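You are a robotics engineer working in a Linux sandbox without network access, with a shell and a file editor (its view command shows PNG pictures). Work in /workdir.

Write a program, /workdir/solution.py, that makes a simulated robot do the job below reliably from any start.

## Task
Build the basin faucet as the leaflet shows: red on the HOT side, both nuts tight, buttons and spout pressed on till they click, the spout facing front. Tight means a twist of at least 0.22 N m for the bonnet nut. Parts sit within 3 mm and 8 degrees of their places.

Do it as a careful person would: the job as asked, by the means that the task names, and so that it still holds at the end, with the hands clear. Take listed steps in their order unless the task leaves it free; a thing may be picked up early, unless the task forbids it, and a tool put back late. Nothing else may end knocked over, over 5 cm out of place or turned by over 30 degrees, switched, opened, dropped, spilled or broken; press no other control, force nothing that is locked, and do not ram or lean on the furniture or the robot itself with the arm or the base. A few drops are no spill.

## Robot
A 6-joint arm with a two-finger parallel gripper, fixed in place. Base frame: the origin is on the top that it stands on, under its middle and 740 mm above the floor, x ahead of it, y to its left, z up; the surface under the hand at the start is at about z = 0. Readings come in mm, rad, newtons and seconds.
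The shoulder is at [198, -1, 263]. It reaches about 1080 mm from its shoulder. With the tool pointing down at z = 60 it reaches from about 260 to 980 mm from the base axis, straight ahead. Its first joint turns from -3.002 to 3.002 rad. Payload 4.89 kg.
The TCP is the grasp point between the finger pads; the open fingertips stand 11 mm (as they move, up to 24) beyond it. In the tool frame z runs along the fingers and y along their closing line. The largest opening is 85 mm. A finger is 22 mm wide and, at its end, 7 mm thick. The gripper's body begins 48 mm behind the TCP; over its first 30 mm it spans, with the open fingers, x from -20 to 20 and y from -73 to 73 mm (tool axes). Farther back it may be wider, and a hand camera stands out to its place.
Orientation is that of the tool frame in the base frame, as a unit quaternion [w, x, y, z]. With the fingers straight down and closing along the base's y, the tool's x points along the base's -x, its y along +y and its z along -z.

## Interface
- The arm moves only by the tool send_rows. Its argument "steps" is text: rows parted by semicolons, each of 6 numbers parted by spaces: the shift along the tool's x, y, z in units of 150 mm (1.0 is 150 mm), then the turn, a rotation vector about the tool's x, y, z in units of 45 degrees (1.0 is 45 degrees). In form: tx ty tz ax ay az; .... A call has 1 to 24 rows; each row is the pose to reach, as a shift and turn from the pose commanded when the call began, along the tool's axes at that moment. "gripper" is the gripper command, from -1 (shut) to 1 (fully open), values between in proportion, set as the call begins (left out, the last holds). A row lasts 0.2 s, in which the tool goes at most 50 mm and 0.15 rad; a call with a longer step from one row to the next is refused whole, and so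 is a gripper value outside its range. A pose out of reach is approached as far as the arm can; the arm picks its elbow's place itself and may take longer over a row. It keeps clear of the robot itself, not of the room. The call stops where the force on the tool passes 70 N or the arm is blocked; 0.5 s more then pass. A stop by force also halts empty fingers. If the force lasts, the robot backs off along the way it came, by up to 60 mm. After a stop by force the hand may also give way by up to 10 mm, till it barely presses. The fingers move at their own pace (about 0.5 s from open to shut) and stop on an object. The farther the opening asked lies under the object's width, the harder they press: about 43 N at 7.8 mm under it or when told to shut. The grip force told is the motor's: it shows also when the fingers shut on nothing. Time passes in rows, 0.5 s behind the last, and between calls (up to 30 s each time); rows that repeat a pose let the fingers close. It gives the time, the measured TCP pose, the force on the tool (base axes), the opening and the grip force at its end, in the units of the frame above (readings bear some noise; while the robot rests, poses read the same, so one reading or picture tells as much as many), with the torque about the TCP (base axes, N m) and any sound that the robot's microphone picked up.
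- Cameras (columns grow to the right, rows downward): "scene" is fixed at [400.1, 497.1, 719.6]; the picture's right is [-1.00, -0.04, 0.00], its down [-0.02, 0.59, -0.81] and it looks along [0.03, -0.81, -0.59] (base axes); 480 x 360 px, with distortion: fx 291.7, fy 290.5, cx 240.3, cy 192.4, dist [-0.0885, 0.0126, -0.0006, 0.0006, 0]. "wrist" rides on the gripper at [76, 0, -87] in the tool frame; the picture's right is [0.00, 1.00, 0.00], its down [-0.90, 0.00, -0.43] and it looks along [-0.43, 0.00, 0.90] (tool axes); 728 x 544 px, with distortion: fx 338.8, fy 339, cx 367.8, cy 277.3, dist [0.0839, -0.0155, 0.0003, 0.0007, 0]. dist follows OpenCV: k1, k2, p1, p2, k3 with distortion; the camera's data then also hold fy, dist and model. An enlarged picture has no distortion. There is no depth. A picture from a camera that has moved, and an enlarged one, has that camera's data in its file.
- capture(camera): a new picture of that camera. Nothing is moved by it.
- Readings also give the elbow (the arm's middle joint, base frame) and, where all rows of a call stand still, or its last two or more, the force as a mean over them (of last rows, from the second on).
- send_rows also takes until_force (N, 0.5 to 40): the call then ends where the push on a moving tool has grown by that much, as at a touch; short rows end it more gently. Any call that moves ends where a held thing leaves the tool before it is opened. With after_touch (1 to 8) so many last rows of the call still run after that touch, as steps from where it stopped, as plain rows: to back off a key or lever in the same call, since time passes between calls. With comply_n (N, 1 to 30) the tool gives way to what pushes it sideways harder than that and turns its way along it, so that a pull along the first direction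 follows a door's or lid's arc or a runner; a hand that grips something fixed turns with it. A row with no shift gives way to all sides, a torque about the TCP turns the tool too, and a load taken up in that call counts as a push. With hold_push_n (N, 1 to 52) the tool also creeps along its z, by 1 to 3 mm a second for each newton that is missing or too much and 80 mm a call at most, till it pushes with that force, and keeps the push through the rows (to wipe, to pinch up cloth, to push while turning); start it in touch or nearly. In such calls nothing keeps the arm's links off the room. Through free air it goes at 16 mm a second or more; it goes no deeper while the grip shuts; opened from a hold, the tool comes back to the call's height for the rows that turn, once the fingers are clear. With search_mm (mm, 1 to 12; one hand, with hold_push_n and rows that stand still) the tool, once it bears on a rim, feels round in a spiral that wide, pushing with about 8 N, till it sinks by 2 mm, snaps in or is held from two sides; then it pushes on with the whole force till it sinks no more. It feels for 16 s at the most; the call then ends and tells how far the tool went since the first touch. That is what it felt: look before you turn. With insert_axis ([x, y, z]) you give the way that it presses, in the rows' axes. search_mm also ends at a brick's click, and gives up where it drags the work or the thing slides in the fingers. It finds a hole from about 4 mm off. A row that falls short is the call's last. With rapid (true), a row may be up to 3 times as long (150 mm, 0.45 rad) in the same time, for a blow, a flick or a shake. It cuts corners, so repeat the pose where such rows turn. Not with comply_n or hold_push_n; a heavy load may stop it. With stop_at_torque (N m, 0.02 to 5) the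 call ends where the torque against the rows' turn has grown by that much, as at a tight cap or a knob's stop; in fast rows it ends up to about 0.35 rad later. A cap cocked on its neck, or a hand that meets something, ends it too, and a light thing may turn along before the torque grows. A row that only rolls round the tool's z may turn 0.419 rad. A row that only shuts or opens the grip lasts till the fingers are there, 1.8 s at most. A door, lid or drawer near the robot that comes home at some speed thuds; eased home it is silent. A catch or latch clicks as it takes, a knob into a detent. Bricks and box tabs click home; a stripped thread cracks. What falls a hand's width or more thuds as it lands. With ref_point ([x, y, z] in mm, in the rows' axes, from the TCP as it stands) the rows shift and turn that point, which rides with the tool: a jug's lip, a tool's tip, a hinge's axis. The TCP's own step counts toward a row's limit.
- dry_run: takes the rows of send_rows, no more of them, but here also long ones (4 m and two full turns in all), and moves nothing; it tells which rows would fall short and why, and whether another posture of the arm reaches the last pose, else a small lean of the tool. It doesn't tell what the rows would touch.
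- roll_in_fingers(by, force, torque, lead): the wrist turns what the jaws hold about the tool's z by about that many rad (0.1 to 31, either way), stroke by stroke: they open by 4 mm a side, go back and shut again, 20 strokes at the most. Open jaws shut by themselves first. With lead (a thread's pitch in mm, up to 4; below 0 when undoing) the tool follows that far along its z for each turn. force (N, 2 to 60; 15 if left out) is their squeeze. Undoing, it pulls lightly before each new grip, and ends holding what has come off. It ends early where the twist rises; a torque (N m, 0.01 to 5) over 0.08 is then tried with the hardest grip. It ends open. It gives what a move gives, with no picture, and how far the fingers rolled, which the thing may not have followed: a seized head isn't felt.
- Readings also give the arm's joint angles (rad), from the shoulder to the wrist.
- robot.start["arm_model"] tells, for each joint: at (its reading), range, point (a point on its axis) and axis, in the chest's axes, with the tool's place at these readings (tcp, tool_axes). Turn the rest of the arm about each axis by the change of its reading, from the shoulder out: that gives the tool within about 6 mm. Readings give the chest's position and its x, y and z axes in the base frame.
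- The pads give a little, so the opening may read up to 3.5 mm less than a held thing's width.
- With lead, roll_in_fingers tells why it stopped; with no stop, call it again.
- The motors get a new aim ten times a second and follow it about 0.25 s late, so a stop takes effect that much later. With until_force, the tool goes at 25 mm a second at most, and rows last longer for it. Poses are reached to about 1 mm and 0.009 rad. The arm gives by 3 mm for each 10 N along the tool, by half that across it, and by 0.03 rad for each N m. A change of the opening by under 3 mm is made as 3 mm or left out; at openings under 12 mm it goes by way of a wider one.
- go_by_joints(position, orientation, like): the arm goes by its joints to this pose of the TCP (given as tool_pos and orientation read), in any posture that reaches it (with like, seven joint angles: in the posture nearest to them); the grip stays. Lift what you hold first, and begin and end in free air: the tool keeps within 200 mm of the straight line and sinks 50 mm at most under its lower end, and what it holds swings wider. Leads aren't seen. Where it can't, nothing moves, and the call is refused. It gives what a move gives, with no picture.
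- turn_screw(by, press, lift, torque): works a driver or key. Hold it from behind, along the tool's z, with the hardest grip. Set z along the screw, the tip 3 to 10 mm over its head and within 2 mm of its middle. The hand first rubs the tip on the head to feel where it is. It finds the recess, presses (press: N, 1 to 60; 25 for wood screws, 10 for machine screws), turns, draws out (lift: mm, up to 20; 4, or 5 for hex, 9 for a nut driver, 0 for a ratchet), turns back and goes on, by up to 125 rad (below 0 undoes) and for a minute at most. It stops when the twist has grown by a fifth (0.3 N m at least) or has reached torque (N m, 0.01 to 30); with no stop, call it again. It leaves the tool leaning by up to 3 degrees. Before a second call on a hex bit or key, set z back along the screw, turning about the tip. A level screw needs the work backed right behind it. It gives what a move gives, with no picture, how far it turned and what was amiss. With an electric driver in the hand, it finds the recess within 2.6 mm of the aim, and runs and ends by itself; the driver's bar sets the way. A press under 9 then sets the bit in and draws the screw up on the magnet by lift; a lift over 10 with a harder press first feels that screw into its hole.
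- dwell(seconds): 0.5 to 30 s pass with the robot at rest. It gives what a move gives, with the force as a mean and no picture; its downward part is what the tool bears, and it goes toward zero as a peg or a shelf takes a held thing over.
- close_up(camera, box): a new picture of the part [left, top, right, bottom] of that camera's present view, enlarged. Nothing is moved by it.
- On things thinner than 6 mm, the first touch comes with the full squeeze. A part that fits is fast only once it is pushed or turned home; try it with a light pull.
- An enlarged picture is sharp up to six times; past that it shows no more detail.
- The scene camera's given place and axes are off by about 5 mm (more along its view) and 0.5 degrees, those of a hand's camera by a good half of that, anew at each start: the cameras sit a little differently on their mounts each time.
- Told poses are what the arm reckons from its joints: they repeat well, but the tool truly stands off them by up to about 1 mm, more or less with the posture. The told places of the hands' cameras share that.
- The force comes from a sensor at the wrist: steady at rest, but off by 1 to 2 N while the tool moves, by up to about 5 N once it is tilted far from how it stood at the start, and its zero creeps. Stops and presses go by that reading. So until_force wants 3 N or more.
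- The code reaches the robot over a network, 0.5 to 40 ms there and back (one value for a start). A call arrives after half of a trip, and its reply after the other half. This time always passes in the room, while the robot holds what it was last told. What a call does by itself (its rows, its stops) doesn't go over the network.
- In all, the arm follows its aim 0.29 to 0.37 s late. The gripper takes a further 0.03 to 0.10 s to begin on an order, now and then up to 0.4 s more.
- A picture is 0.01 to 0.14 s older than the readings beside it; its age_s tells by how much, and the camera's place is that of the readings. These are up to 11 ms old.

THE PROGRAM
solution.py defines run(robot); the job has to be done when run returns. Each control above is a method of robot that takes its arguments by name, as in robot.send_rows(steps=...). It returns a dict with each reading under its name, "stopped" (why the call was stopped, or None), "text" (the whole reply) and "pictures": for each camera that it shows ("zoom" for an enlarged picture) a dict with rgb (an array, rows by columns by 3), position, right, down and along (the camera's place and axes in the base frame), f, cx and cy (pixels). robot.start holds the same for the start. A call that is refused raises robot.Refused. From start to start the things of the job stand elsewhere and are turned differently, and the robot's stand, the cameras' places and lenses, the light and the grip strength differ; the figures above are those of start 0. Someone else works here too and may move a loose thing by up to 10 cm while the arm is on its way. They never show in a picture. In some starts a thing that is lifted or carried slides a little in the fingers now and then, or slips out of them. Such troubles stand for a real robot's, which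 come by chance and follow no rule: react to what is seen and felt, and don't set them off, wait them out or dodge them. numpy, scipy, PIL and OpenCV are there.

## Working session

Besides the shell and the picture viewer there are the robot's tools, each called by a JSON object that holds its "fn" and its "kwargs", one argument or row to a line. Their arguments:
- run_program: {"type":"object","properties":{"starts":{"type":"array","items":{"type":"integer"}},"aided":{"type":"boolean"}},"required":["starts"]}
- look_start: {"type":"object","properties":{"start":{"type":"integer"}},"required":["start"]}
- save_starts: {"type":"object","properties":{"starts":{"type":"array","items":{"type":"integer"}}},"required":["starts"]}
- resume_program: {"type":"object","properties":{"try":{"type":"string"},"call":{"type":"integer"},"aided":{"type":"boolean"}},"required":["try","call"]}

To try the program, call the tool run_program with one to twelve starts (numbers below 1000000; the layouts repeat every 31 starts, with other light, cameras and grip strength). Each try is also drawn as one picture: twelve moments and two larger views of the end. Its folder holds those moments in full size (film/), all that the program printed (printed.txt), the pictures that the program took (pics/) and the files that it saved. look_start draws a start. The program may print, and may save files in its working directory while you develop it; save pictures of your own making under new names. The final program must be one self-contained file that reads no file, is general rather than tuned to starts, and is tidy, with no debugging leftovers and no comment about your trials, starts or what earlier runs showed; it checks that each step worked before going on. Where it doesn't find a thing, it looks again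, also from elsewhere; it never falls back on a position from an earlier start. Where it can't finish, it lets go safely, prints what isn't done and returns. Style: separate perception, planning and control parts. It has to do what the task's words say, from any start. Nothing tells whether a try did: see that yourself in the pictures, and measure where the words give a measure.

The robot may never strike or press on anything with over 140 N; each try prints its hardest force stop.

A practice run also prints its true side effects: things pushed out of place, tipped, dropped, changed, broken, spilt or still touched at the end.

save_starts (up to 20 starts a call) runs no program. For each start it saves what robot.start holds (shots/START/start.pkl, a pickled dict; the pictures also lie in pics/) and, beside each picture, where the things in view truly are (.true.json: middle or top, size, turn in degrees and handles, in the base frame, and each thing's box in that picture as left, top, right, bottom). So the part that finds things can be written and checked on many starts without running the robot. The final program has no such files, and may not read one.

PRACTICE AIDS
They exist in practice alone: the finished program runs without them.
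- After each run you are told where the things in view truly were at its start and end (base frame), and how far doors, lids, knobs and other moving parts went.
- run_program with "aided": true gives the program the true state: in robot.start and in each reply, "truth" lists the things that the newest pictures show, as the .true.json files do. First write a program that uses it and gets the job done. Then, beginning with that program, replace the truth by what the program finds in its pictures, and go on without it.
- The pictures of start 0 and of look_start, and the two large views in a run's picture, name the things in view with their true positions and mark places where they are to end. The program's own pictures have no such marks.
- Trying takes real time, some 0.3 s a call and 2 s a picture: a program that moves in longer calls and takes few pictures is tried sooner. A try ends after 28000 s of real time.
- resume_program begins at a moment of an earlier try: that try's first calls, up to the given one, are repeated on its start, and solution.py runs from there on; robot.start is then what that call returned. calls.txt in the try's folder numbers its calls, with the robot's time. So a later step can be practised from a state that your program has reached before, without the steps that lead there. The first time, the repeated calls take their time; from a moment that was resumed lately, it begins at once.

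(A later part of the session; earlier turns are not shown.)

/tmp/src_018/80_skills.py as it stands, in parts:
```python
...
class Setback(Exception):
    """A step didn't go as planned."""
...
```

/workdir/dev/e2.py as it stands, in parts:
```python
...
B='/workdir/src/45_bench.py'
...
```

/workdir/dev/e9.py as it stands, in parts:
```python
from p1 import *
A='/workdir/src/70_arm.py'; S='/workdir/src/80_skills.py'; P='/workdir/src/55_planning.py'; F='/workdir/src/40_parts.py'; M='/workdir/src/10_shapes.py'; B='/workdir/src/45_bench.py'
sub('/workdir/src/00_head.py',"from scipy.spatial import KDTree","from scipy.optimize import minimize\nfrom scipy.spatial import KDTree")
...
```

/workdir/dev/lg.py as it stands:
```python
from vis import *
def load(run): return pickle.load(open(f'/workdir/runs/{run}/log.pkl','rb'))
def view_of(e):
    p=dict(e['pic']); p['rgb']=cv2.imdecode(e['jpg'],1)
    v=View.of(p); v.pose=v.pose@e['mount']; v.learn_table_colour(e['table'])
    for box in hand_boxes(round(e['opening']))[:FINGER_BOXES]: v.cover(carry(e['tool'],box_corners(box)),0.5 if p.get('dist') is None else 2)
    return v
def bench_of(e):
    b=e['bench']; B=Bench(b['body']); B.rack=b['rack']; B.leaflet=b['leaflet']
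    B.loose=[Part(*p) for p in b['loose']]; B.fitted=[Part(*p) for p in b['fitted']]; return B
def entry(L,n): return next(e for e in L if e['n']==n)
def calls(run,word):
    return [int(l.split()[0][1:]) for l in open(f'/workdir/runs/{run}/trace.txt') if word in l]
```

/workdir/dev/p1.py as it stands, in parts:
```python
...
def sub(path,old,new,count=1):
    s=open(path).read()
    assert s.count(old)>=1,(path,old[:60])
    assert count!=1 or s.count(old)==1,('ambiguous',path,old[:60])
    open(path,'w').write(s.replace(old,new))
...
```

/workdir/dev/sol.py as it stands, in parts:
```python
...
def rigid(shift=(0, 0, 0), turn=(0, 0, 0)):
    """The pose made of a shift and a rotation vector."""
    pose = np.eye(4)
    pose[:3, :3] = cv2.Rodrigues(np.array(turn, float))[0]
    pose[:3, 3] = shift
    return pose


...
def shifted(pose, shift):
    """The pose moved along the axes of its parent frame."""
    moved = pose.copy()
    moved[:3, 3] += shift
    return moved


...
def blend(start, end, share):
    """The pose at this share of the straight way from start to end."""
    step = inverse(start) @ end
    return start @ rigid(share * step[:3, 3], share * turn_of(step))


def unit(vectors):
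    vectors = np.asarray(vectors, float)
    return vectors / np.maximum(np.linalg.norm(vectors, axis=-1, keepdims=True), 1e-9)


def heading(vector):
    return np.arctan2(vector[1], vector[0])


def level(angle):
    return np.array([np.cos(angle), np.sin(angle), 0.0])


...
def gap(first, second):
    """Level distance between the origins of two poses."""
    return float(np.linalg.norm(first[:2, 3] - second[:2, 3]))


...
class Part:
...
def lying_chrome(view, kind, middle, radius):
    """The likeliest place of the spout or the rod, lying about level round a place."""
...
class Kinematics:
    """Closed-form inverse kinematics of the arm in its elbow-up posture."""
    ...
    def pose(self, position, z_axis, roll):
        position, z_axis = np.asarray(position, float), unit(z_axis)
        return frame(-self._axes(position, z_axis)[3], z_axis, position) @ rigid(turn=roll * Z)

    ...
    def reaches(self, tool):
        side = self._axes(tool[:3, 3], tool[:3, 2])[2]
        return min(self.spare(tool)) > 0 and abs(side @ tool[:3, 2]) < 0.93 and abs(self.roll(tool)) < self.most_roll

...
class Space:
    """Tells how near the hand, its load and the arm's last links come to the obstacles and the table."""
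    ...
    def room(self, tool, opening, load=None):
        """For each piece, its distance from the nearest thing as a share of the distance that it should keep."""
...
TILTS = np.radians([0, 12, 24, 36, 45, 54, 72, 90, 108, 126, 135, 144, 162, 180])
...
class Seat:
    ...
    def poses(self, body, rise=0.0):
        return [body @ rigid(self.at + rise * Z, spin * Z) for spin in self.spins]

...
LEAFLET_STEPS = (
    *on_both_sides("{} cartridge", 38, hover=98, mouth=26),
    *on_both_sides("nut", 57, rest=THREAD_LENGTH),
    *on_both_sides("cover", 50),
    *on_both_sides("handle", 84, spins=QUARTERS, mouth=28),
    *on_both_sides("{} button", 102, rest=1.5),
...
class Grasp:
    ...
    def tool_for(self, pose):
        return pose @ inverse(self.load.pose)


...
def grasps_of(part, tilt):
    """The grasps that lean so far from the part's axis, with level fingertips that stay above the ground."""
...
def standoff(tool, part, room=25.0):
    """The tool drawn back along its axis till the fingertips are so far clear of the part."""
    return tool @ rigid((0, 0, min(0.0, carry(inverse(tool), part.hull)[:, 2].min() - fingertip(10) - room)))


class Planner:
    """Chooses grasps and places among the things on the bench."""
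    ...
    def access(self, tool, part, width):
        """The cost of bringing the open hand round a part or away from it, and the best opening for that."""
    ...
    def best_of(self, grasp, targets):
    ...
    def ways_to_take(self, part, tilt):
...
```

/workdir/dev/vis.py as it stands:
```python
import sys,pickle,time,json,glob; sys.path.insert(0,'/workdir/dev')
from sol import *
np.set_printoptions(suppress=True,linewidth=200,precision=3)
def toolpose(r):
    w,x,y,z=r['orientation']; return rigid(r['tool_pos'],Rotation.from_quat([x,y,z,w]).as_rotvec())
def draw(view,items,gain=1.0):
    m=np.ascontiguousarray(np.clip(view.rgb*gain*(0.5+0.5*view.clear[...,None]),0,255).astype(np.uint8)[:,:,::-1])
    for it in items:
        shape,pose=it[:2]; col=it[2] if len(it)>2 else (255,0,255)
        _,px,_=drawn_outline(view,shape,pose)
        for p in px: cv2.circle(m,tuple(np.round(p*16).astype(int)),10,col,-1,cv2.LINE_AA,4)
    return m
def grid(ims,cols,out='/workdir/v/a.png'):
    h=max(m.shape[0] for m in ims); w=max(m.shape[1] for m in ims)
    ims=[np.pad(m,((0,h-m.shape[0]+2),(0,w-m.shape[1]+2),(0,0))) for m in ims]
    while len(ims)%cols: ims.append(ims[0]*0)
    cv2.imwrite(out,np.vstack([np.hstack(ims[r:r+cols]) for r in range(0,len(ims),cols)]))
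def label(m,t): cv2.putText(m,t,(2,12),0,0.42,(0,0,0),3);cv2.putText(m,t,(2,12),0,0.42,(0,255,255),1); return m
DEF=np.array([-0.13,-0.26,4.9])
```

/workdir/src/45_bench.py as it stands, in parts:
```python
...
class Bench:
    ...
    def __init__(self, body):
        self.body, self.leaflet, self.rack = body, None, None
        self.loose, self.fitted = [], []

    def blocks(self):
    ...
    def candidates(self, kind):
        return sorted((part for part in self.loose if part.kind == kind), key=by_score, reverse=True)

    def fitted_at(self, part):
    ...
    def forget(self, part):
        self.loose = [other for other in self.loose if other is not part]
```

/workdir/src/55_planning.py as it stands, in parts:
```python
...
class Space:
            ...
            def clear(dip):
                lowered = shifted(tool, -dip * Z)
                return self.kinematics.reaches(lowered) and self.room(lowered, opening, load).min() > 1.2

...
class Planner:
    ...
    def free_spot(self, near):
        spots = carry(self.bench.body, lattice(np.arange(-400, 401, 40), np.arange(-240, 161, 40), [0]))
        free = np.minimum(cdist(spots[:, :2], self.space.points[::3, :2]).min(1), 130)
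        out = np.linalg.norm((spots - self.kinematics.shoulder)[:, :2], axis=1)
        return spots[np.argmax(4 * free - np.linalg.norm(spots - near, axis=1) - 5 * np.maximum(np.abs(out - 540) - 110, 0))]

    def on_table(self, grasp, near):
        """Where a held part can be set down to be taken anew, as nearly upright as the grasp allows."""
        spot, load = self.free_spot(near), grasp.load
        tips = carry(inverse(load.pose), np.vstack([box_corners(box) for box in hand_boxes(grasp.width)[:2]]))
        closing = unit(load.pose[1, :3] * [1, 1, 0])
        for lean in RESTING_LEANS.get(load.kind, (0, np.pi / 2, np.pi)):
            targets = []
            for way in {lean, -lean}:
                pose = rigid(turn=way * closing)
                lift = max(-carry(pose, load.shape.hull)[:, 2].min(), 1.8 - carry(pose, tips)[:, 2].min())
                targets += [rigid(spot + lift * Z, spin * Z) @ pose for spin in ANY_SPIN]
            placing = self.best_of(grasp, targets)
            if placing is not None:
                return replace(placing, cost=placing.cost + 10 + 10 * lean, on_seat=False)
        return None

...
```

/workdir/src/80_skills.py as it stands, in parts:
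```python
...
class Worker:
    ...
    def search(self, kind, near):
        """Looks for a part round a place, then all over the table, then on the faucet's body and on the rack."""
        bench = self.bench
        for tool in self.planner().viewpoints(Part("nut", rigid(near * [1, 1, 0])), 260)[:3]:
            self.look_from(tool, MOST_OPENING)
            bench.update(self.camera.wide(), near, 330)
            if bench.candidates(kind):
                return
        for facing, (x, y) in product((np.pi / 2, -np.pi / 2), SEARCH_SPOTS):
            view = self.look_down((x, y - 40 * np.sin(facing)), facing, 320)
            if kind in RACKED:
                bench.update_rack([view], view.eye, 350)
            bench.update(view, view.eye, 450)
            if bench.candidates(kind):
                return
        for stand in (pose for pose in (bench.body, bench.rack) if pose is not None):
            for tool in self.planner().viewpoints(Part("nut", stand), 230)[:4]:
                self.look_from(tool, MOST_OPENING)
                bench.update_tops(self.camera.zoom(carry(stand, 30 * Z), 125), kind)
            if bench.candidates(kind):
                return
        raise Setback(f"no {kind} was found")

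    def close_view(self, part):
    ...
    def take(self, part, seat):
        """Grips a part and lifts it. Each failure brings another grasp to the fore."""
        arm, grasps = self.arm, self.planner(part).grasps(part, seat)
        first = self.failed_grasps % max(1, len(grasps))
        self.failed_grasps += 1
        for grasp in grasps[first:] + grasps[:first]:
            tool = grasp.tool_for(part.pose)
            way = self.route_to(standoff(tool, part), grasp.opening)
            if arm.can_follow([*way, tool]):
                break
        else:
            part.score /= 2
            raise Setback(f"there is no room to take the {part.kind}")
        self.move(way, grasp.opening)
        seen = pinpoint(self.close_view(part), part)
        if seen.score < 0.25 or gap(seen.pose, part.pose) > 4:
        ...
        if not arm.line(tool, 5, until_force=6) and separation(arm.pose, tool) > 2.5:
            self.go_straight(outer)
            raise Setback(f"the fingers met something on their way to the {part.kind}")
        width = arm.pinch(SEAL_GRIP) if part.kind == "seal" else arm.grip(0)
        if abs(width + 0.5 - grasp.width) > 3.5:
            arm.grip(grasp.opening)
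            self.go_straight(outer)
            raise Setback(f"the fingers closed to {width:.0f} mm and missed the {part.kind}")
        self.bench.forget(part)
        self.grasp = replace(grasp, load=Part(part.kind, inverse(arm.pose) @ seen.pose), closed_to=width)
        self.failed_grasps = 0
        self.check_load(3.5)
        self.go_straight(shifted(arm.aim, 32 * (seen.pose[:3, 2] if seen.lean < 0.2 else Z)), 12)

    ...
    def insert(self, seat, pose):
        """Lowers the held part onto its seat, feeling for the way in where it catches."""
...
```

```bash
cd /workdir; cat > dev/t22.py <<'E'
from lg import *
L=load('030_start7'); e=entry(L,135); B=bench_of(e); b=lying_chrome(view_of(e),'spout',view_of(e).eye,450)
B.loose=[x for x in B.loose if x.kind!='spout']+[b]
start=pickle.load(open(f"/workdir/shots/7/start.pkl",'rb')); K=Kinematics(start); pl=Planner(B,K,e['tool'],b); seat=LEAFLET_STEPS[11]
own=Space(b.hull,K)
np.set_printoptions(linewidth=200,suppress=True)
for tilt in np.radians([45,54]):
    for g in list(grasps_of(b,tilt))[::2]:
        tool=g.tool_for(b.pose); outer=standoff(tool,b); way=[blend(tool,outer,s) for s in (0,.33,.67,1)]
        print(round(np.degrees(tilt)),g.load.pose[:3,3].round(),'cam up' if tool[2,0]>0 else 'cam dn','back',round(gap(tool,outer)),[K.reaches(t) for t in way],[round(own.room(t,26).min(),2) for t in way],[int(own.room(t,26).argmin()) for t in way],[round(pl.space.room(t,26).min(),2) for t in way], pl.access(tool,b,16))
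E
cd dev && python t22.py; grep -n "def hand_boxes" -B8 -A28 ../src/10_shapes.py
```

```text
45 [-38.   0.  60.] cam dn back 73 [True, True, np.False_, np.False_] [np.float64(0.27), np.float64(1.44), np.float64(1.5), np.float64(1.5)] [1, 0, 0, 0] [np.float64(-0.12), np.float64(-0.11), np.float64(0.35), np.float64(0.94)] (inf, 21.0)
45 [38. -0. 60.] cam up back 73 [True, True, np.False_, np.False_] [np.float64(0.27), np.float64(1.44), np.float64(1.5), np.float64(1.5)] [0, 0, 0, 0] [np.float64(-0.12), np.float64(-0.11), np.float64(0.35), np.float64(0.94)] (inf, 21.0)
45 [-47.   0.  69.] cam dn back 66 [True, True, np.False_, np.False_] [np.float64(0.27), np.float64(1.31), np.float64(1.5), np.float64(1.5)] [1, 1, 0, 0] [np.float64(-0.37), np.float64(-0.24), np.float64(0.25), np.float64(0.79)] (inf, 21.0)
45 [47. -0. 69.] cam up back 66 [True, True, np.False_, np.False_] [np.float64(0.27), np.float64(1.31), np.float64(1.5), np.float64(1.5)] [0, 0, 0, 0] [np.float64(-0.37), np.float64(-0.24), np.float64(0.25), np.float64(0.79)] (inf, 21.0)
45 [-57.  -0.  79.] cam dn back 59 [True, np.False_, np.False_, np.False_] [np.float64(0.27), np.float64(1.07), np.float64(1.5), np.float64(1.5)] [1, 1, 0, 0] [np.float64(-0.62), np.float64(-0.35), np.float64(0.14), np.float64(0.62)] (inf, 21.0)
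45 [57.  0. 79.] cam up back 59 [True, np.False_, np.False_, np.False_] [np.float64(0.27), np.float64(1.07), np.float64(1.5), np.float64(1.5)] [0, 0, 0, 0] [np.float64(-0.62), np.float64(-0.35), np.float64(0.14), np.float64(0.62)] (inf, 21.0)
54 [-44.   0.  52.] cam dn back 55 [True, True, np.False_, np.False_] [np.float64(0.27), np.float64(1.5), np.float64(1.5), np.float64(1.5)] [1, 0, 0, 0] [np.float64(0.27), np.float64(1.06), np.float64(1.46), np.float64(1.5)] (inf, 21.0)
54 [44. -0. 52.] cam up back 55 [True, True, np.False_, np.False_] [np.float64(0.27), np.float64(1.5), np.float64(1.5), np.float64(1.5)] [0, 0, 0, 0] [np.float64(0.27), np.float64(1.06), np.float64(1.46), np.float64(1.5)] (inf, 21.0)
54 [-53.  -0.  60.] cam dn back 51 [True, True, np.False_, np.False_] [np.float64(0.27), np.float64(1.39), np.float64(1.5), np.float64(1.5)] [1, 1, 0, 0] [np.float64(0.27), np.float64(0.9), np.float64(1.31), np.float64(1.5)] (inf, 21.0)
54 [53. -0. 60.] cam up back 51 [True, True, np.False_, np.False_] [np.float64(0.27), np.float64(1.39), np.float64(1.5), np.float64(1.5)] [0, 0, 0, 0] [np.float64(0.27), np.float64(0.9), np.float64(1.31), np.float64(1.5)] (inf, 21.0)
54 [-65.   0.  68.] cam dn back 46 [True, np.False_, np.False_, np.False_] [np.float64(0.27), np.float64(1.22), np.float64(1.5), np.float64(1.5)] [1, 1, 0, 0] [np.float64(0.27), np.float64(0.74), np.float64(1.16), np.float64(1.5)] (inf, 21.0)
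54 [65. -0. 68.] cam up back 46 [True, np.False_, np.False_, np.False_] [np.float64(0.27), np.float64(1.22), np.float64(1.5), np.float64(1.5)] [0, 0, 0, 0] [np.float64(0.27), np.float64(0.74), np.float64(1.16), np.float64(1.5)] (inf, 21.0)
270-
271-
272-def fingertip(opening):
273-    """How far the fingertips stand beyond the TCP."""
274-    return float(np.sqrt(57.15 ** 2 - (opening / 2 - 5) ** 2) - 32.5)
275-
276-
277-@cache
278:def hand_boxes(opening):
279-    """The hand as boxes in the tool frame, each as its lowest and highest corner: pads, other finger links, the rest."""
280-    tip, inner = fingertip(opening), opening / 2
281-    finger = [((-11, inner, tip - 37.5), (11, inner + 7, tip)),
282-              ((-7, inner + 7, tip - 38), (7, inner + 13, tip - 7)),
283-              ((-14, inner + 1, tip - 47), (14, inner + 14, tip - 38)),
284-              ((-14, inner + 10, tip - 62), (14, inner + 33, tip - 43)),
285-              ((-20, min(inner, 8), -60), (20, inner + 36, tip - 58))]
286-    mirrored = [((a[0], -b[1], a[2]), (b[0], -a[1], b[2])) for a, b in finger]
287-    rest = [((-20, -74, -98), (20, 74, -48)), ((-38, -38, -200), (38, 38, -98)), ((-58, -15, -121), (-33, 15, -79)),
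288-            ((38, -15, -124), (100, 15, -81))]
289-    return np.array([box for pair in zip(finger, mirrored) for box in pair] + rest, float)
290-
291-
292-def box_corners(box):
293-    return lattice(*box.T)
294-
295-
```

```bash
cd /workdir; cat > dev/t23.py <<'E'
from lg import *
L=load('030_start7'); e=entry(L,135); B=bench_of(e); b=lying_chrome(view_of(e),'spout',view_of(e).eye,450)
B.loose=[]; B.leaflet=None; B.rack=None
start=pickle.load(open(f"/workdir/shots/7/start.pkl",'rb')); K=Kinematics(start); seat=LEAFLET_STEPS[11]
print(B.body[:3,3],K.shoulder)
bear=heading(B.body[:3,3]-K.shoulder)+0.6
for kind,seat in (('spout',LEAFLET_STEPS[11]),('rod',LEAFLET_STEPS[12])):
  for r in (430,500,570,640):
    row=[]
    for h in np.radians(np.arange(0,360,45)):
        R=rigid(turn=(bear+h-heading(b.pose[:3,2]))*Z)@rigid(-b.pose[:3,3]*[1,1,0])@b.pose
        if kind=='rod': R=rigid(turn=(bear+h)*Z)@rigid((0,0,2),turn=1.53*Y)
        p=Part(kind,R); p=Part(kind,shifted(R,((K.shoulder+r*level(bear))-p.middle)*[1,1,0]))
        pl=Planner(B,K,e['tool'],p); ok=''
        for tilt in TILTS[2:6]:
            for g in pl.ways_to_take(p,tilt)[:3]:
                q=pl.best_of(g,seat.poses(B.body))
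                if q and not ok: ok=f'{np.degrees(tilt):.0f}:{g.cost+q.cost:.0f}'
        row.append(ok or '-')
    print(kind,r,row,flush=True)
E
cd dev && python t23.py
```

```text
[ 549.288 -159.885    0.027] [ 60.    0.  262.9]
spout 430 ['36:10', '36:10', '36:11', '36:11', '-', '-', '36:10', '36:10']
spout 500 ['36:10', '36:10', '36:11', '36:11', '45:12', '36:10', '36:10', '36:10']
spout 570 ['36:10', '36:10', '36:11', '36:11', '45:12', '36:11', '36:10', '36:10']
spout 640 ['45:12', '36:10', '36:11', '36:11', '45:12', '36:11', '36:10', '36:10']
rod 430 ['36:10', '36:10', '36:10', '45:11', '-', '36:10', '36:9', '36:9']
rod 500 ['36:9', '36:10', '36:10', '36:10', '45:11', '36:10', '36:10', '36:9']
rod 570 ['36:9', '36:10', '36:10', '36:10', '36:10', '36:10', '36:10', '36:9']
rod 640 ['45:11', '36:10', '36:10', '36:10', '36:10', '36:10', '36:10', '36:9']
```

```bash
cd /workdir; cat > dev/e11.py <<'E'
import sys; sys.path.insert(0,'dev')
from p1 import *
P='src/55_planning.py'
sub(P,'''        """Where a held part can be set down to be taken anew, as nearly upright as the grasp allows."""
        spot, load = self.free_spot(near), grasp.load
''','''        """Where a held part can be set down to be taken anew, as nearly upright as the grasp allows. It isn't laid
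        with its top towards the robot, since the hand couldn't come for it from there."""
        spot, load = self.free_spot(near), grasp.load
        outward = unit((spot - self.kinematics.shoulder) * [1, 1, 0])
''')
sub(P,'''            placing = self.best_of(grasp, targets)
''','''            placing = self.best_of(grasp, [target for target in targets if target[:3, 2] @ outward > -0.2])
''')
P='src/45_bench.py'
sub(P,'''        self.loose, self.fitted = [], []
''','''        self.loose, self.fitted, self.passed_over = [], [], []
''')
sub(P,'''        return sorted((part for part in self.loose if part.kind == kind), key=by_score, reverse=True)
''','''        """The loose parts of a kind, the surest first, but for those that are passed over for now."""
        parts = [part for part in self.loose if part.kind == kind
                 and all(np.linalg.norm(part.middle - other.middle) > 12 for other in self.passed_over)]
        return sorted(parts, key=by_score, reverse=True)
''')
P='src/80_skills.py'
sub(P,'''        raise Setback(f"no {kind} was found")
''','''        bench.passed_over.clear()
        if not bench.candidates(kind):
            raise Setback(f"no {kind} was found")
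''')
sub(P,'''        """Grips a part and lifts it. Each failure brings another grasp to the fore."""
''','''        """Grips a part and lifts it. Each failure brings another grasp to the fore, and several another part."""
''')
sub(P,'''        self.failed_grasps += 1
        for grasp''','''        self.failed_grasps += 1
        if self.failed_grasps > (2 if grasps else 1):
            self.bench.passed_over.append(part)
        for grasp''')
sub(P,'''        self.bench.forget(part)
        self.grasp = replace(''','''        self.bench.forget(part)
        self.bench.passed_over.clear()
        self.grasp = replace(''')
E
python dev/e11.py && dev/mk.sh dev/dbg.py && cat src/70_arm.py | sed -n 1,160p
```

```text
# =====================================================================================================================
# Control: the arm, the gripper and the hand camera
# =====================================================================================================================

AIM_STEP, AIM_TURN = 1.0, 0.009
GIVE = np.array([0.15, 0.15, 0.3])  # mm for each N, along the tool's axes
USUAL_TABLE_COLOUR = np.array([-0.13, -0.26, 4.9])


class Arm:
    """Moves the tool and keeps the latest readings. Rows count from the commanded pose, which the arm follows in
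    steps of a millimetre and half a degree, so that pose is tracked beside the measured one."""

    def __init__(self, robot):
        self.robot = robot
        self.kinematics = Kinematics(robot.start)
        self.offset, self.sounds = np.zeros(3), []
        self.note(robot.start)
        self.aim = self.pose

    def note(self, reply):
        w, x, y, z = reply["orientation"]
        self.pose = rigid(reply["tool_pos"] + self.offset, Rotation.from_quat([x, y, z, w]).as_rotvec())
        self.opening, self.stopped = reply["width"], reply["stopped"]
        self.force, self.moment = np.array(reply["wrist_force"]), np.array(reply["moment"])
        self.listen(reply)

    def listen(self, reply):
        self.sounds += [line for line in reply["text"].splitlines() if line.startswith("heard")]

    def heard(self, *words):
        return any(word in sound for word in words for sound in self.sounds)

    def adopt_offset(self, offset):
        self.offset, self.pose, self.aim = offset, shifted(self.pose, offset), shifted(self.aim, offset)

    def as_text(self, poses):
        rows, turn = [], np.zeros(3)
        for step in (inverse(self.aim) @ pose for pose in poses):
            turn = min((turn_of(step) + laps * 2 * np.pi * unit(turn_of(step)) for laps in (0, -1, 1)),
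                       key=lambda option: np.linalg.norm(option - turn))
            rows.append(" ".join(f"{value:.6f}" for value in (*step[:3, 3] / 150, *turn / (np.pi / 4))))
        return "; ".join(rows)

    def rows(self, poses, opening=None, **options):
        """One call through these poses."""
        if opening is not None:
            options["gripper"] = float(np.clip(2 * opening / MOST_OPENING - 1, -1, 1))
        reply = self.robot.send_rows(steps=self.as_text(poses), **options)
        self.note(reply)
        if "on the row's line" in reply["text"]:
            self.aim = min(paced([self.aim, *poses], 0.2, 0.002), key=lambda pose: separation(pose, self.pose))
        elif self.stopped:
            self.aim = self.pose
        elif "hold_push_n" in options:
            self.aim = self.pose @ rigid(-GIVE * (self.force @ self.pose[:3, :3]))
        else:
            self.aim = poses[-1]
        if np.linalg.norm(self.force) < 4:
            self.stopped = self.stopped or ("fell short" if separation(self.aim, self.pose) > 8 else None)
            self.correct_aim()

    def correct_aim(self):
        shift, turn = self.pose[:3, 3] - self.aim[:3, 3], turn_of(self.pose @ inverse(self.aim))
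        shift, turn = (off - np.clip(off, -most, most) for off, most in ((shift, 0.7 * AIM_STEP), (turn, 0.7 * AIM_TURN)))
        self.aim = rigid(self.aim[:3, 3] + shift, turn) @ shifted(self.aim, -self.aim[:3, 3])

    def follow(self, poses, opening=None, **options):
        """Goes through the poses and comes to rest; tells whether nothing stopped it."""
        poses = [*poses, poses[-1]]
        for first in range(0, len(poses), 24):
            self.rows(poses[first:first + 24], opening, **options)
            if self.stopped:
                return False
        return True

    def line(self, end, step=35.0, **options):
        return self.follow(paced([self.aim, end], step, 0.12), **options)

    def shift(self, by, step=35.0, **options):
        return self.line(shifted(self.aim, by), step, **options)

    def swing(self, point, angle, **options):
        """Turns the tool clockwise round the vertical through a point."""
        straight = self.aim[2, 2] < -0.9995
        axis = self.aim if straight else frame(X, -Z, point)
        angles = np.linspace(0, angle, 1 + max(1, int(np.ceil(abs(angle) / (0.35 if straight else 0.14)))))[1:]
        return self.follow([axis @ rigid(turn=step * Z) @ inverse(axis) @ self.aim for step in angles], **options)

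    def push(self, poses, force, **options):
        """Goes through the poses while pushing straight down."""
        self.rows(poses, hold_push_n=force, insert_axis=[float(share) for share in -self.aim[2, :3]], **options)

    def twist_about(self, point):
        """The torque on the tool about the vertical through a point."""
        return float(self.moment[2] + np.cross(self.pose[:3, 3] - point, self.force)[2] / 1000)

    def grip(self, opening):
        self.rows([self.aim], opening)
        return self.opening

    def pinch(self, opening):
        """Closes on something soft to about this opening, which the fingers only hit from near by."""
        asked = opening
        for _ in range(4):
            self.grip(opening + 6)
            miss = self.grip(asked) - opening
            if abs(miss) < 0.7:
                break
            asked -= 0.7 * np.clip(miss, -1.5, 1.5)
        return self.opening

    def can_follow(self, poses):
        chosen = np.unique(np.linspace(0, len(poses) - 1, 24).round().astype(int))
        return not self.robot.dry_run(steps=self.as_text([poses[index] for index in chosen])).get("would fall short")


class Camera:
    """Takes pictures with the hand camera, corrected for the way it truly sits on its mount."""

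    def __init__(self, robot, arm):
        self.robot, self.arm, self.mount = robot, arm, np.eye(4)
        self.scene, self.lens = (View.of(robot.start["pictures"][name]) for name in ("scene", "wrist"))
        self.scene.learn_table_colour(USUAL_TABLE_COLOUR)
        self.table_colour = self.scene.table_colour
        self.on_tool = inverse(arm.pose) @ self.lens.pose

    def _view(self, reply, name):
        self.arm.listen(reply)
        view = View.of(reply["pictures"][name])
        view.pose = view.pose @ self.mount
        view.learn_table_colour(self.table_colour)
        return view

    def wide(self):
        view = self._view(self.robot.capture(camera="wrist"), "wrist")
        self.table_colour = view.table_colour
        self.mask_fingers(view, 2)
        return view

    def zoom(self, point, radius):
        """A close view of so many mm round a point."""
        lens = replace(self.lens, pose=self.arm.pose @ self.on_tool)
        size = np.array(lens.rgb.shape[1::-1])
        half = np.minimum(max(1.1 * radius * lens.scale_at(point), 45) * size / size[1], size / 2)
        middle = np.clip(lens.project(point), half, size - half)
        box = [float(edge) for edge in (*(middle - half), *(middle + half))]
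        view = self._view(self.robot.close_up(camera="wrist", box=box), "zoom")
        self.mask_fingers(view, 0.5)
        return view

    def mask_fingers(self, view, margin):
        for box in hand_boxes(round(self.arm.opening))[:FINGER_BOXES]:
            view.cover(carry(self.arm.pose, box_corners(box)), margin)
```

{"fn": "run_program", "kwargs": {
  "starts": [62,65,66,68,72,75,76,77,78,87,88,90],
  "aided": true
}}

```text
start 62: the program ran to its end; ended at 784 s after 431 calls; force stops 0; side effects: none; picture: runs/031_start62/film.png
truly, at the start (base frame, mm): valve cartridge middle [609.0, -323.0, 38.0], turned 36.0 degrees; trim cover middle [640.0, -164.0, 17.0], turned 74.0 degrees; cross handle middle [332.0, -367.0, 9.0], turned -95.0 degrees; valve cartridge middle [869.0, -200.0, 37.0], turned -72.0 degrees; trim cover middle [438.0, -461.0, 17.0], turned 66.0 degrees; cross handle middle [604.0, -389.0, 9.0], turned 7.0 degrees; spout seal middle [718.0, -347.0, 5.0], turned -136.0 degrees; bonnet nut middle [708.0, -75.0, 7.0], turned 42.0 degrees; index button middle [288.0, -469.0, 8.0], turned 112.0 degrees; bonnet nut middle [841.0, -130.0, 7.0], turned -161.0 degrees; index button middle [470.0, -374.0, 8.0], turned 136.0 degrees; swan spout middle [806.0, -321.0, 98.0], turned -25.0 degrees
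truly, at the end (base frame, mm): trim cover middle [602.0, -260.0, 67.0], turned 29.0 degrees; cross handle middle [603.0, -260.0, 93.0], turned -90.0 degrees; trim cover middle [498.0, -260.0, 67.0], turned 80.0 degrees; cross handle middle [498.0, -260.0, 93.0], turned 0.0 degrees; spout seal middle [550.0, -254.0, 55.0], turned -150.0 degrees; lift rod middle [552.0, -278.0, 87.0], turned 120.0 degrees; index button middle [602.0, -260.0, 110.0], turned 156.0 degrees; index button middle [498.0, -260.0, 110.0], turned 151.0 degrees; swan spout middle [550.0, -215.0, 137.0], turned -180.0 degrees; leaflet middle [544.0, -608.0, 133.0], turned 179.0 degrees
The faucet is built.

start 65: the program ran to its end; ended at 725 s after 446 calls; force stops 0; side effects: none; picture: runs/031_start65/film.png
truly, at the start (base frame, mm): valve cartridge middle [595.0, -137.0, 37.0], turned 138.0 degrees; trim cover middle [530.0, -130.0, 17.0], turned 30.0 degrees; cross handle middle [600.0, -398.0, 9.0], turned -136.0 degrees; valve cartridge middle [728.0, -453.0, 37.0], turned 103.0 degrees; trim cover middle [247.0, -182.0, 17.0], turned 175.0 degrees; cross handle middle [293.0, -494.0, 9.0], turned 128.0 degrees; spout seal middle [880.0, -124.0, 5.0], turned 122.0 degrees; lift rod middle [786.0, -302.0, 63.0], turned -179.0 degrees; bonnet nut middle [708.0, -199.0, 7.0], turned -150.0 degrees; bonnet nut middle [715.0, -107.0, 7.0], turned 158.0 degrees; swan spout middle [733.0, -345.0, 98.0], turned 1.0 degrees
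truly, at the end (base frame, mm): trim cover middle [602.0, -260.0, 67.0], turned 30.0 degrees; cross handle middle [602.0, -260.0, 93.0], turned -90.0 degrees; trim cover middle [498.0, -260.0, 67.0], turned -171.0 degrees; cross handle middle [498.0, -260.0, 93.0], turned -180.0 degrees; spout seal middle [550.0, -254.0, 55.0], turned 120.0 degrees; lift rod middle [552.0, -278.0, 87.0], turned 135.0 degrees; index button middle [602.0, -260.0, 110.0], turned -2.0 degrees; index button middle [498.0, -260.0, 110.0], turned -27.0 degrees; swan spout middle [550.0, -215.0, 137.0], turned 180.0 degrees; leaflet middle [566.0, -599.0, 133.0], turned -176.0 degrees
The faucet is built.

start 66: the program ran to its end; ended at 832 s after 521 calls; force stops 0; side effects: none; picture: runs/031_start66/film.png
truly, at the start (base frame, mm): valve cartridge middle [601.0, -350.0, 37.0], turned 47.0 degrees; trim cover middle [513.0, -423.0, 17.0], turned 150.0 degrees; cross handle middle [398.0, -419.0, 9.0], turned 87.0 degrees; valve cartridge middle [603.0, -106.0, 37.0], turned -141.0 degrees; trim cover middle [469.0, -334.0, 17.0], turned 37.0 degrees; cross handle middle [195.0, -240.0, 9.0], turned -84.0 degrees; lift rod middle [781.0, -336.0, 63.0], turned 179.0 degrees; bonnet nut middle [760.0, -219.0, 7.0], turned 28.0 degrees; index button middle [208.0, -442.0, 8.0], turned 130.0 degrees; bonnet nut middle [793.0, -103.0, 7.0], turned -2.0 degrees; index button middle [388.0, -282.0, 8.0], turned -8.0 degrees; swan spout middle [726.0, -376.0, 98.0], turned -2.0 degrees
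truly, at the end (base frame, mm): trim cover middle [498.0, -260.0, 67.0], turned 149.0 degrees; cross handle middle [602.0, -260.0, 93.0], turned 90.0 degrees; trim cover middle [602.0, -261.0, 67.0], turned 67.0 degrees; cross handle middle [498.0, -261.0, 93.0], turned -89.0 degrees; spout seal middle [550.0, -254.0, 55.0], turned 40.0 degrees; lift rod middle [548.0, -278.0, 87.0], turned -46.0 degrees; index button middle [602.0, -260.0, 110.0], turned 175.0 degrees; index button middle [498.0, -260.0, 110.0], turned 8.0 degrees; swan spout middle [550.0, -215.0, 137.0], turned 180.0 degrees; leaflet middle [576.0, -596.0, 133.0], turned 178.0 degrees
The faucet is built.

start 68: the program ran to its end; ended at 765 s after 458 calls; force stops 0; side effects: none; picture: runs/031_start68/film.png
truly, at the start (base frame, mm): valve cartridge middle [879.0, -313.0, 37.0], turned 8.0 degrees; trim cover middle [549.0, -356.0, 17.0], turned -63.0 degrees; cross handle middle [366.0, -309.0, 9.0], turned 147.0 degrees; valve cartridge middle [725.0, -243.0, 37.0], turned -13.0 degrees; trim cover middle [345.0, -222.0, 17.0], turned 179.0 degrees; cross handle middle [194.0, -387.0, 9.0], turned 42.0 degrees; spout seal middle [979.0, -258.0, 5.0], turned 162.0 degrees; bonnet nut middle [653.0, -155.0, 7.0], turned -155.0 degrees; bonnet nut middle [821.0, -237.0, 7.0], turned 100.0 degrees; swan spout middle [656.0, -410.0, 98.0], turned 23.0 degrees
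truly, at the end (base frame, mm): trim cover middle [602.0, -260.0, 67.0], turned -63.0 degrees; cross handle middle [602.0, -260.0, 93.0], turned -180.0 degrees; trim cover middle [498.0, -261.0, 67.0], turned 119.0 degrees; cross handle middle [498.0, -260.0, 93.0], turned 90.0 degrees; spout seal middle [550.0, -254.0, 55.0], turned 177.0 degrees; lift rod middle [552.0, -278.0, 87.0], turned 135.0 degrees; index button middle [602.0, -260.0, 110.0], turned -132.0 degrees; index button middle [498.0, -260.0, 110.0], turned 132.0 degrees; swan spout middle [550.0, -215.0, 137.0], turned 180.0 degrees; valve rack middle [714.0, -340.0, 22.0], turned -157.0 degrees; leaflet middle [622.0, -598.0, 133.0], turned 177.0 degrees
handle on the HOT side: the handle is no longer where it was
The faucet is built.

start 72: the program ran to its end; ended at 1232 s after 650 calls; force stops 0; side effects: none; picture: runs/031_start72/film.png
truly, at the start (base frame, mm): valve cartridge middle [871.0, -124.0, 37.0], turned 95.0 degrees; trim cover middle [507.0, -422.0, 17.0], turned 76.0 degrees; cross handle middle [116.0, -282.0, 9.0], turned -60.0 degrees; valve cartridge middle [756.0, -91.0, 37.0], turned -156.0 degrees; trim cover middle [252.0, -297.0, 17.0], turned 20.0 degrees; cross handle middle [360.0, -232.0, 9.0], turned -8.0 degrees; spout seal middle [916.0, -510.0, 5.0], turned -126.0 degrees; lift rod middle [766.0, -326.0, 63.0], turned 166.0 degrees; bonnet nut middle [655.0, -131.0, 7.0], turned -148.0 degrees; index button middle [192.0, -269.0, 8.0], turned 71.0 degrees; bonnet nut middle [832.0, -210.0, 7.0], turned 177.0 degrees; index button middle [421.0, -410.0, 8.0], turned -128.0 degrees; swan spout middle [704.0, -353.0, 98.0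], turned -14.0 degrees; leaflet middle [441.0, -604.0, 133.0], turned 178.0 degrees
truly, at the end (base frame, mm): trim cover middle [498.0, -260.0, 67.0], turned 90.0 degrees; cross handle middle [498.0, -260.0, 93.0], turned -1.0 degrees; valve cartridge middle [498.0, -260.0, 75.0], turned 174.0 degrees; trim cover middle [602.0, -261.0, 67.0], turned 49.0 degrees; cross handle middle [602.0, -260.0, 93.0], turned 0.0 degrees; spout seal middle [916.0, -510.0, 5.0], turned -126.0 degrees; lift rod middle [766.0, -326.0, 63.0], turned 166.0 degrees; index button middle [155.0, -202.0, 8.0], turned 72.0 degrees; index button middle [421.0, -410.0, 8.0], turned -128.0 degrees; swan spout middle [704.0, -353.0, 98.0], turned -14.0 degrees
red button on the HOT side: the red button is no longer where it was
red button on the HOT side: there is no room to take the red button
red button on the HOT side: there is no room to take the red button
red button on the HOT side: there is no room to take the red button
red button on the HOT side: there is no room to take the red button
red button on the HOT side: there is no room to take the red button
red button on the HOT side: there is no room to take the red button
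Giving up: the red button on the HOT side failed 7 times.
Not done: red button on the HOT side, blue button on the COLD side, spout seal, spout, lift rod.

start 75: the program ran to its end; ended at 848 s after 468 calls; force stops 0; side effects: none; picture: runs/031_start75/film.png
truly, at the start (base frame, mm): valve cartridge middle [537.0, -424.0, 37.0], turned -41.0 degrees; trim cover middle [227.0, -186.0, 17.0], turned -95.0 degrees; cross handle middle [356.0, -416.0, 9.0], turned -105.0 degrees; valve cartridge middle [611.0, -217.0, 37.0], turned -50.0 degrees; trim cover middle [62.0, -274.0, 17.0], turned 149.0 degrees; cross handle middle [38.0, -444.0, 9.0], turned 61.0 degrees; spout seal middle [423.0, -75.0, 5.0], turned 46.0 degrees; lift rod middle [554.0, -390.0, 63.0], turned 156.0 degrees; bonnet nut middle [539.0, -242.0, 7.0], turned 179.0 degrees; index button middle [145.0, -300.0, 8.0], turned -135.0 degrees; bonnet nut middle [609.0, -146.0, 7.0], turned 45.0 degrees; index button middle [235.0, -350.0, 8.0], turned -57.0 degrees; swan spout middle [488.0, -407.0, 98.0], turned -24.0 degrees; leaflet middle [326.0, -603.0, 133.0], turned 177.0 degrees; valve rack middle [578.0, -400.0, 22.0], turned 157.0 degrees
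truly, at the end (base frame, mm): trim cover middle [402.0, -260.0, 67.0], turned -79.0 degrees; cross handle middle [298.0, -260.0, 93.0], turned 0.0 degrees; trim cover middle [298.0, -260.0, 67.0], turned 165.0 degrees; cross handle middle [402.0, -260.0, 93.0], turned 89.0 degrees; spout seal middle [350.0, -254.0, 55.0], turned 0.0 degrees; lift rod middle [348.0, -278.0, 87.0], turned -59.0 degrees; index button middle [402.0, -260.0, 110.0], turned -90.0 degrees; index button middle [298.0, -260.0, 110.0], turned -43.0 degrees; swan spout middle [350.0, -215.0, 137.0], turned 180.0 degrees; leaflet middle [326.0, -603.0, 133.0], turned 177.0 degrees
handle on the COLD side: the arm stopped on its way (stopped in row 8: the held thing left the tool; the commanded pose is now the measured one)
The faucet is built.

start 76: the program ran to its end; ended at 892 s after 531 calls; force stops 0; side effects: none; picture: runs/031_start76/film.png
truly, at the start (base frame, mm): valve cartridge middle [795.0, -262.0, 37.0], turned -176.0 degrees; trim cover middle [386.0, -145.0, 17.0], turned 83.0 degrees; cross handle middle [244.0, -321.0, 9.0], turned 153.0 degrees; valve cartridge middle [959.0, -219.0, 37.0], turned 70.0 degrees; trim cover middle [421.0, -382.0, 17.0], turned 59.0 degrees; cross handle middle [31.0, -301.0, 9.0], turned -100.0 degrees; spout seal middle [705.0, -281.0, 5.0], turned 151.0 degrees; lift rod middle [581.0, -352.0, 63.0], turned -176.0 degrees; bonnet nut middle [644.0, -96.0, 7.0], turned 143.0 degrees; index button middle [201.0, -433.0, 8.0], turned 162.0 degrees; bonnet nut middle [758.0, -177.0, 7.0], turned -178.0 degrees; index button middle [276.0, -436.0, 8.0], turned -56.0 degrees; swan spout middle [530.0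, -397.0, 98.0], turned 4.0 degrees; leaflet middle [531.0, -581.0, 133.0], turned 176.0 degrees; valve rack middle [608.0, -350.0, 22.0], turned -176.0 degrees
truly, at the end (base frame, mm): trim cover middle [398.0, -260.0, 67.0], turned 83.0 degrees; cross handle middle [502.0, -260.0, 93.0], turned 180.0 degrees; trim cover middle [502.0, -260.0, 67.0], turned 89.0 degrees; cross handle middle [398.0, -260.0, 93.0], turned -91.0 degrees; lift rod middle [449.0, -278.0, 87.0], turned -59.0 degrees; index button middle [502.0, -260.0, 110.0], turned -154.0 degrees; index button middle [398.0, -260.0, 110.0], turned -26.0 degrees; swan spout middle [450.0, -215.0, 137.0], turned -180.0 degrees; valve rack middle [607.0, -350.0, 22.0], turned -177.0 degrees; leaflet middle [531.0, -581.0, 133.0], turned 176.0 degrees
cover on the HOT side: the cover is no longer where it was
The faucet is built.

start 77: the program ran to its end; ended at 818 s after 482 calls; force stops 0; side effects: none; picture: runs/031_start77/film.png
truly, at the start (base frame, mm): valve cartridge middle [913.0, -272.0, 37.0], turned -147.0 degrees; trim cover middle [44.0, -303.0, 17.0], turned -130.0 degrees; cross handle middle [297.0, -337.0, 9.0], turned 98.0 degrees; valve cartridge middle [563.0, -397.0, 37.0], turned -13.0 degrees; trim cover middle [212.0, -180.0, 17.0], turned -151.0 degrees; cross handle middle [454.0, -385.0, 9.0], turned -136.0 degrees; spout seal middle [679.0, -196.0, 5.0], turned -33.0 degrees; lift rod middle [724.0, -360.0, 63.0], turned -177.0 degrees; bonnet nut middle [521.0, -132.0, 7.0], turned 29.0 degrees; index button middle [182.0, -302.0, 8.0], turned -131.0 degrees; bonnet nut middle [700.0, -116.0, 7.0], turned -176.0 degrees; index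 button middle [267.0, -404.0, 8.0], turned 60.0 degrees; swan spout middle [673.0, -404.0, 98.0], turned 3.0 degrees; leaflet middle [382.0, -575.0, 133.0], turned 179.0 degrees
truly, at the end (base frame, mm): trim cover middle [502.0, -260.0, 67.0], turned -76.0 degrees; cross handle middle [398.0, -260.0, 93.0], turned 90.0 degrees; trim cover middle [399.0, -261.0, 67.0], turned -121.0 degrees; cross handle middle [502.0, -260.0, 93.0], turned -90.0 degrees; lift rod middle [448.0, -279.0, 87.0], turned -45.0 degrees; index button middle [501.0, -260.0, 110.0], turned -111.0 degrees; index button middle [398.0, -260.0, 110.0], turned 89.0 degrees; swan spout middle [450.0, -215.0, 137.0], turned 180.0 degrees; leaflet middle [382.0, -575.0, 133.0], turned 179.0 degrees
The faucet is built.

start 78: the program ran to its end; ended at 779 s after 487 calls; force stops 0; side effects: none; picture: runs/031_start78/film.png
truly, at the start (base frame, mm): valve cartridge middle [23.0, 838.0, 37.0], turned 56.0 degrees; trim cover middle [264.0, 298.0, 17.0], turned -107.0 degrees; cross handle middle [380.0, 516.0, 9.0], turned -30.0 degrees; valve cartridge middle [194.0, 672.0, 14.0], turned -100.0 degrees; trim cover middle [147.0, 481.0, 17.0], turned -14.0 degrees; cross handle middle [268.0, 378.0, 9.0], turned -1.0 degrees; spout seal middle [352.0, 677.0, 5.0], turned -108.0 degrees; lift rod middle [346.0, 863.0, 63.0], turned -96.0 degrees; bonnet nut middle [175.0, 764.0, 7.0], turned 74.0 degrees; index button middle [449.0, 197.0, 8.0], turned -66.0 degrees; bonnet nut middle [161.0, 827.0, 7.0], turned -104.0 degrees; index button middle [366.0, 343.0, 8.0], turned 118.0 degrees; swan spout middle [382.0, 805.0, 98.0], turned 84.0 degrees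; leaflet middle [572.0, 514.0, 133.0], turned -102.0 degrees
truly, at the end (base frame, mm): trim cover middle [260.0, 602.0, 67.0], turned -107.0 degrees; cross handle middle [260.0, 498.0, 93.0], turned 0.0 degrees; trim cover middle [260.0, 498.0, 67.0], turned -30.0 degrees; cross handle middle [260.0, 602.0, 93.0], turned 0.0 degrees; spout seal middle [254.0, 550.0, 55.0], turned 148.0 degrees; lift rod middle [278.0, 552.0, 87.0], turned -135.0 degrees; index button middle [260.0, 602.0, 110.0], turned -24.0 degrees; index button middle [260.0, 498.0, 110.0], turned 133.0 degrees; swan spout middle [215.0, 550.0, 137.0], turned -90.0 degrees; leaflet middle [572.0, 514.0, 133.0], turned -102.0 degrees
cover on the HOT side: the arm stopped on its way (stopped in row 4: the held thing left the tool; the commanded pose is now the measured one)
The faucet is built.

start 87: the program ran to its end; ended at 838 s after 551 calls; force stops 0; side effects: none; picture: runs/031_start87/film.png
truly, at the start (base frame, mm): valve cartridge middle [500.0, 179.0, 37.0], turned -123.0 degrees; trim cover middle [305.0, 166.0, 17.0], turned 98.0 degrees; cross handle middle [257.0, -165.0, 9.0], turned -177.0 degrees; valve cartridge middle [669.0, 33.0, 37.0], turned 109.0 degrees; trim cover middle [301.0, -272.0, 17.0], turned -172.0 degrees; cross handle middle [415.0, -74.0, 9.0], turned 127.0 degrees; spout seal middle [699.0, 82.0, 5.0], turned -129.0 degrees; lift rod middle [591.0, 157.0, 63.0], turned -139.0 degrees; bonnet nut middle [337.0, 283.0, 7.0], turned 54.0 degrees; index button middle [241.0, -301.0, 8.0], turned -110.0 degrees; bonnet nut middle [489.0, 255.0, 7.0], turned -70.0 degrees; index button middle [369.0, -174.0, 8.0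], turned 59.0 degrees; swan spout middle [579.0, 90.0, 98.0], turned 41.0 degrees; leaflet middle [569.0, -220.0, 133.0], turned -132.0 degrees
truly, at the end (base frame, mm): trim cover middle [362.0, 65.0, 67.0], turned 84.0 degrees; cross handle middle [362.0, 65.0, 93.0], turned -135.0 degrees; trim cover middle [288.0, -9.0, 67.0], turned 143.0 degrees; cross handle middle [288.0, -9.0, 93.0], turned 135.0 degrees; spout seal middle [699.0, 82.0, 5.0], turned -129.0 degrees; lift rod middle [591.0, 157.0, 63.0], turned -139.0 degrees; index button middle [362.0, 65.0, 110.0], turned -35.0 degrees; index button middle [289.0, -9.0, 111.0], turned 54.0 degrees; swan spout middle [579.0, 90.0, 98.0], turned 41.0 degrees; leaflet middle [569.0, -220.0, 133.0], turned -132.0 degrees
blue button on the COLD side: the blue button didn't click
blue button on the COLD side: the blue button didn't click
blue button on the COLD side: the blue button didn't click
blue button on the COLD side: the blue button didn't click
blue button on the COLD side: the blue button didn't click
blue button on the COLD side: the blue button didn't click
blue button on the COLD side: the blue button didn't click
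Giving up: the blue button on the COLD side failed 7 times.
Not done: blue button on the COLD side, spout seal, spout, lift rod.

start 88: the program ran to its end; ended at 930 s after 552 calls; force stops 0; side effects: none; picture: runs/031_start88/film.png
truly, at the start (base frame, mm): valve cartridge middle [912.0, -116.0, 37.0], turned -160.0 degrees; trim cover middle [549.0, -394.0, 17.0], turned 168.0 degrees; cross handle middle [482.0, -106.0, 9.0], turned -156.0 degrees; valve cartridge middle [736.0, -267.0, 14.0], turned 75.0 degrees; trim cover middle [312.0, -393.0, 17.0], turned -52.0 degrees; cross handle middle [356.0, -246.0, 9.0], turned 106.0 degrees; spout seal middle [626.0, -90.0, 5.0], turned 37.0 degrees; lift rod middle [805.0, -313.0, 63.0], turned 176.0 degrees; bonnet nut middle [680.0, -72.0, 7.0], turned -172.0 degrees; bonnet nut middle [749.0, -137.0, 7.0], turned -174.0 degrees; index button middle [353.0, -315.0, 8.0], turned -52.0 degrees; swan spout middle [748.0, -350.0, 98.0], turned -5.0 degrees; leaflet middle [483.0, -603.0, 133.0], turned 178.0 degrees
truly, at the end (base frame, mm): trim cover middle [602.0, -260.0, 67.0], turned -174.0 degrees; cross handle middle [498.0, -260.0, 93.0], turned 180.0 degrees; trim cover middle [498.0, -260.0, 67.0], turned -21.0 degrees; cross handle middle [602.0, -260.0, 93.0], turned 89.0 degrees; spout seal middle [550.0, -254.0, 55.0], turned 59.0 degrees; lift rod middle [552.0, -279.0, 87.0], turned 135.0 degrees; index button middle [602.0, -260.0, 110.0], turned -104.0 degrees; index button middle [498.0, -260.0, 110.0], turned -22.0 degrees; swan spout middle [550.0, -215.0, 137.0], turned -180.0 degrees; leaflet middle [483.0, -603.0, 133.0], turned 178.0 degrees
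blue cartridge on the COLD side: the fingers closed to 24 mm and missed the blue cartridge
nut on the COLD side: the nut is no longer where it was
The faucet is built.

start 90: the program ran to its end; ended at 779 s after 416 calls; force stops 0; side effects: none; picture: runs/031_start90/film.png
truly, at the start (base frame, mm): valve cartridge middle [529.0, -69.0, 37.0], turned 124.0 degrees; trim cover middle [312.0, -265.0, 17.0], turned 121.0 degrees; cross handle middle [450.0, -107.0, 9.0], turned -86.0 degrees; valve cartridge middle [588.0, 269.0, 37.0], turned 115.0 degrees; trim cover middle [316.0, 129.0, 17.0], turned -100.0 degrees; cross handle middle [238.0, -121.0, 9.0], turned 115.0 degrees; spout seal middle [679.0, 352.0, 5.0], turned -100.0 degrees; lift rod middle [586.0, 106.0, 63.0], turned -123.0 degrees; bonnet nut middle [447.0, 171.0, 7.0], turned -72.0 degrees; index button middle [269.0, -187.0, 8.0], turned -162.0 degrees; bonnet nut middle [475.0, 293.0, 7.0], turned -119.0 degrees; index button middle [405.0, -229.0, 8.0], turned -37.0 degrees; swan spout middle [592.0, 38.0, 98.0], turned 57.0 degrees; leaflet middle [577.0, -243.0, 133.0], turned -135.0 degrees; valve rack middle [600.0, 128.0, 22.0], turned -123.0 degrees
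truly, at the end (base frame, mm): trim cover middle [324.0, -44.0, 67.0], turned 121.0 degrees; cross handle middle [324.0, -44.0, 93.0], turned -46.0 degrees; trim cover middle [397.0, 30.0, 67.0], turned -144.0 degrees; cross handle middle [397.0, 30.0, 93.0], turned 135.0 degrees; spout seal middle [357.0, -3.0, 55.0], turned 163.0 degrees; lift rod middle [375.0, -19.0, 87.0], turned -167.0 degrees; index button middle [397.0, 30.0, 110.0], turned -117.0 degrees; index button middle [324.0, -44.0, 110.0], turned -22.0 degrees; swan spout middle [328.0, 23.0, 137.0], turned -133.0 degrees; leaflet middle [577.0, -243.0, 133.0], turned -135.0 degrees
The faucet is built.
```

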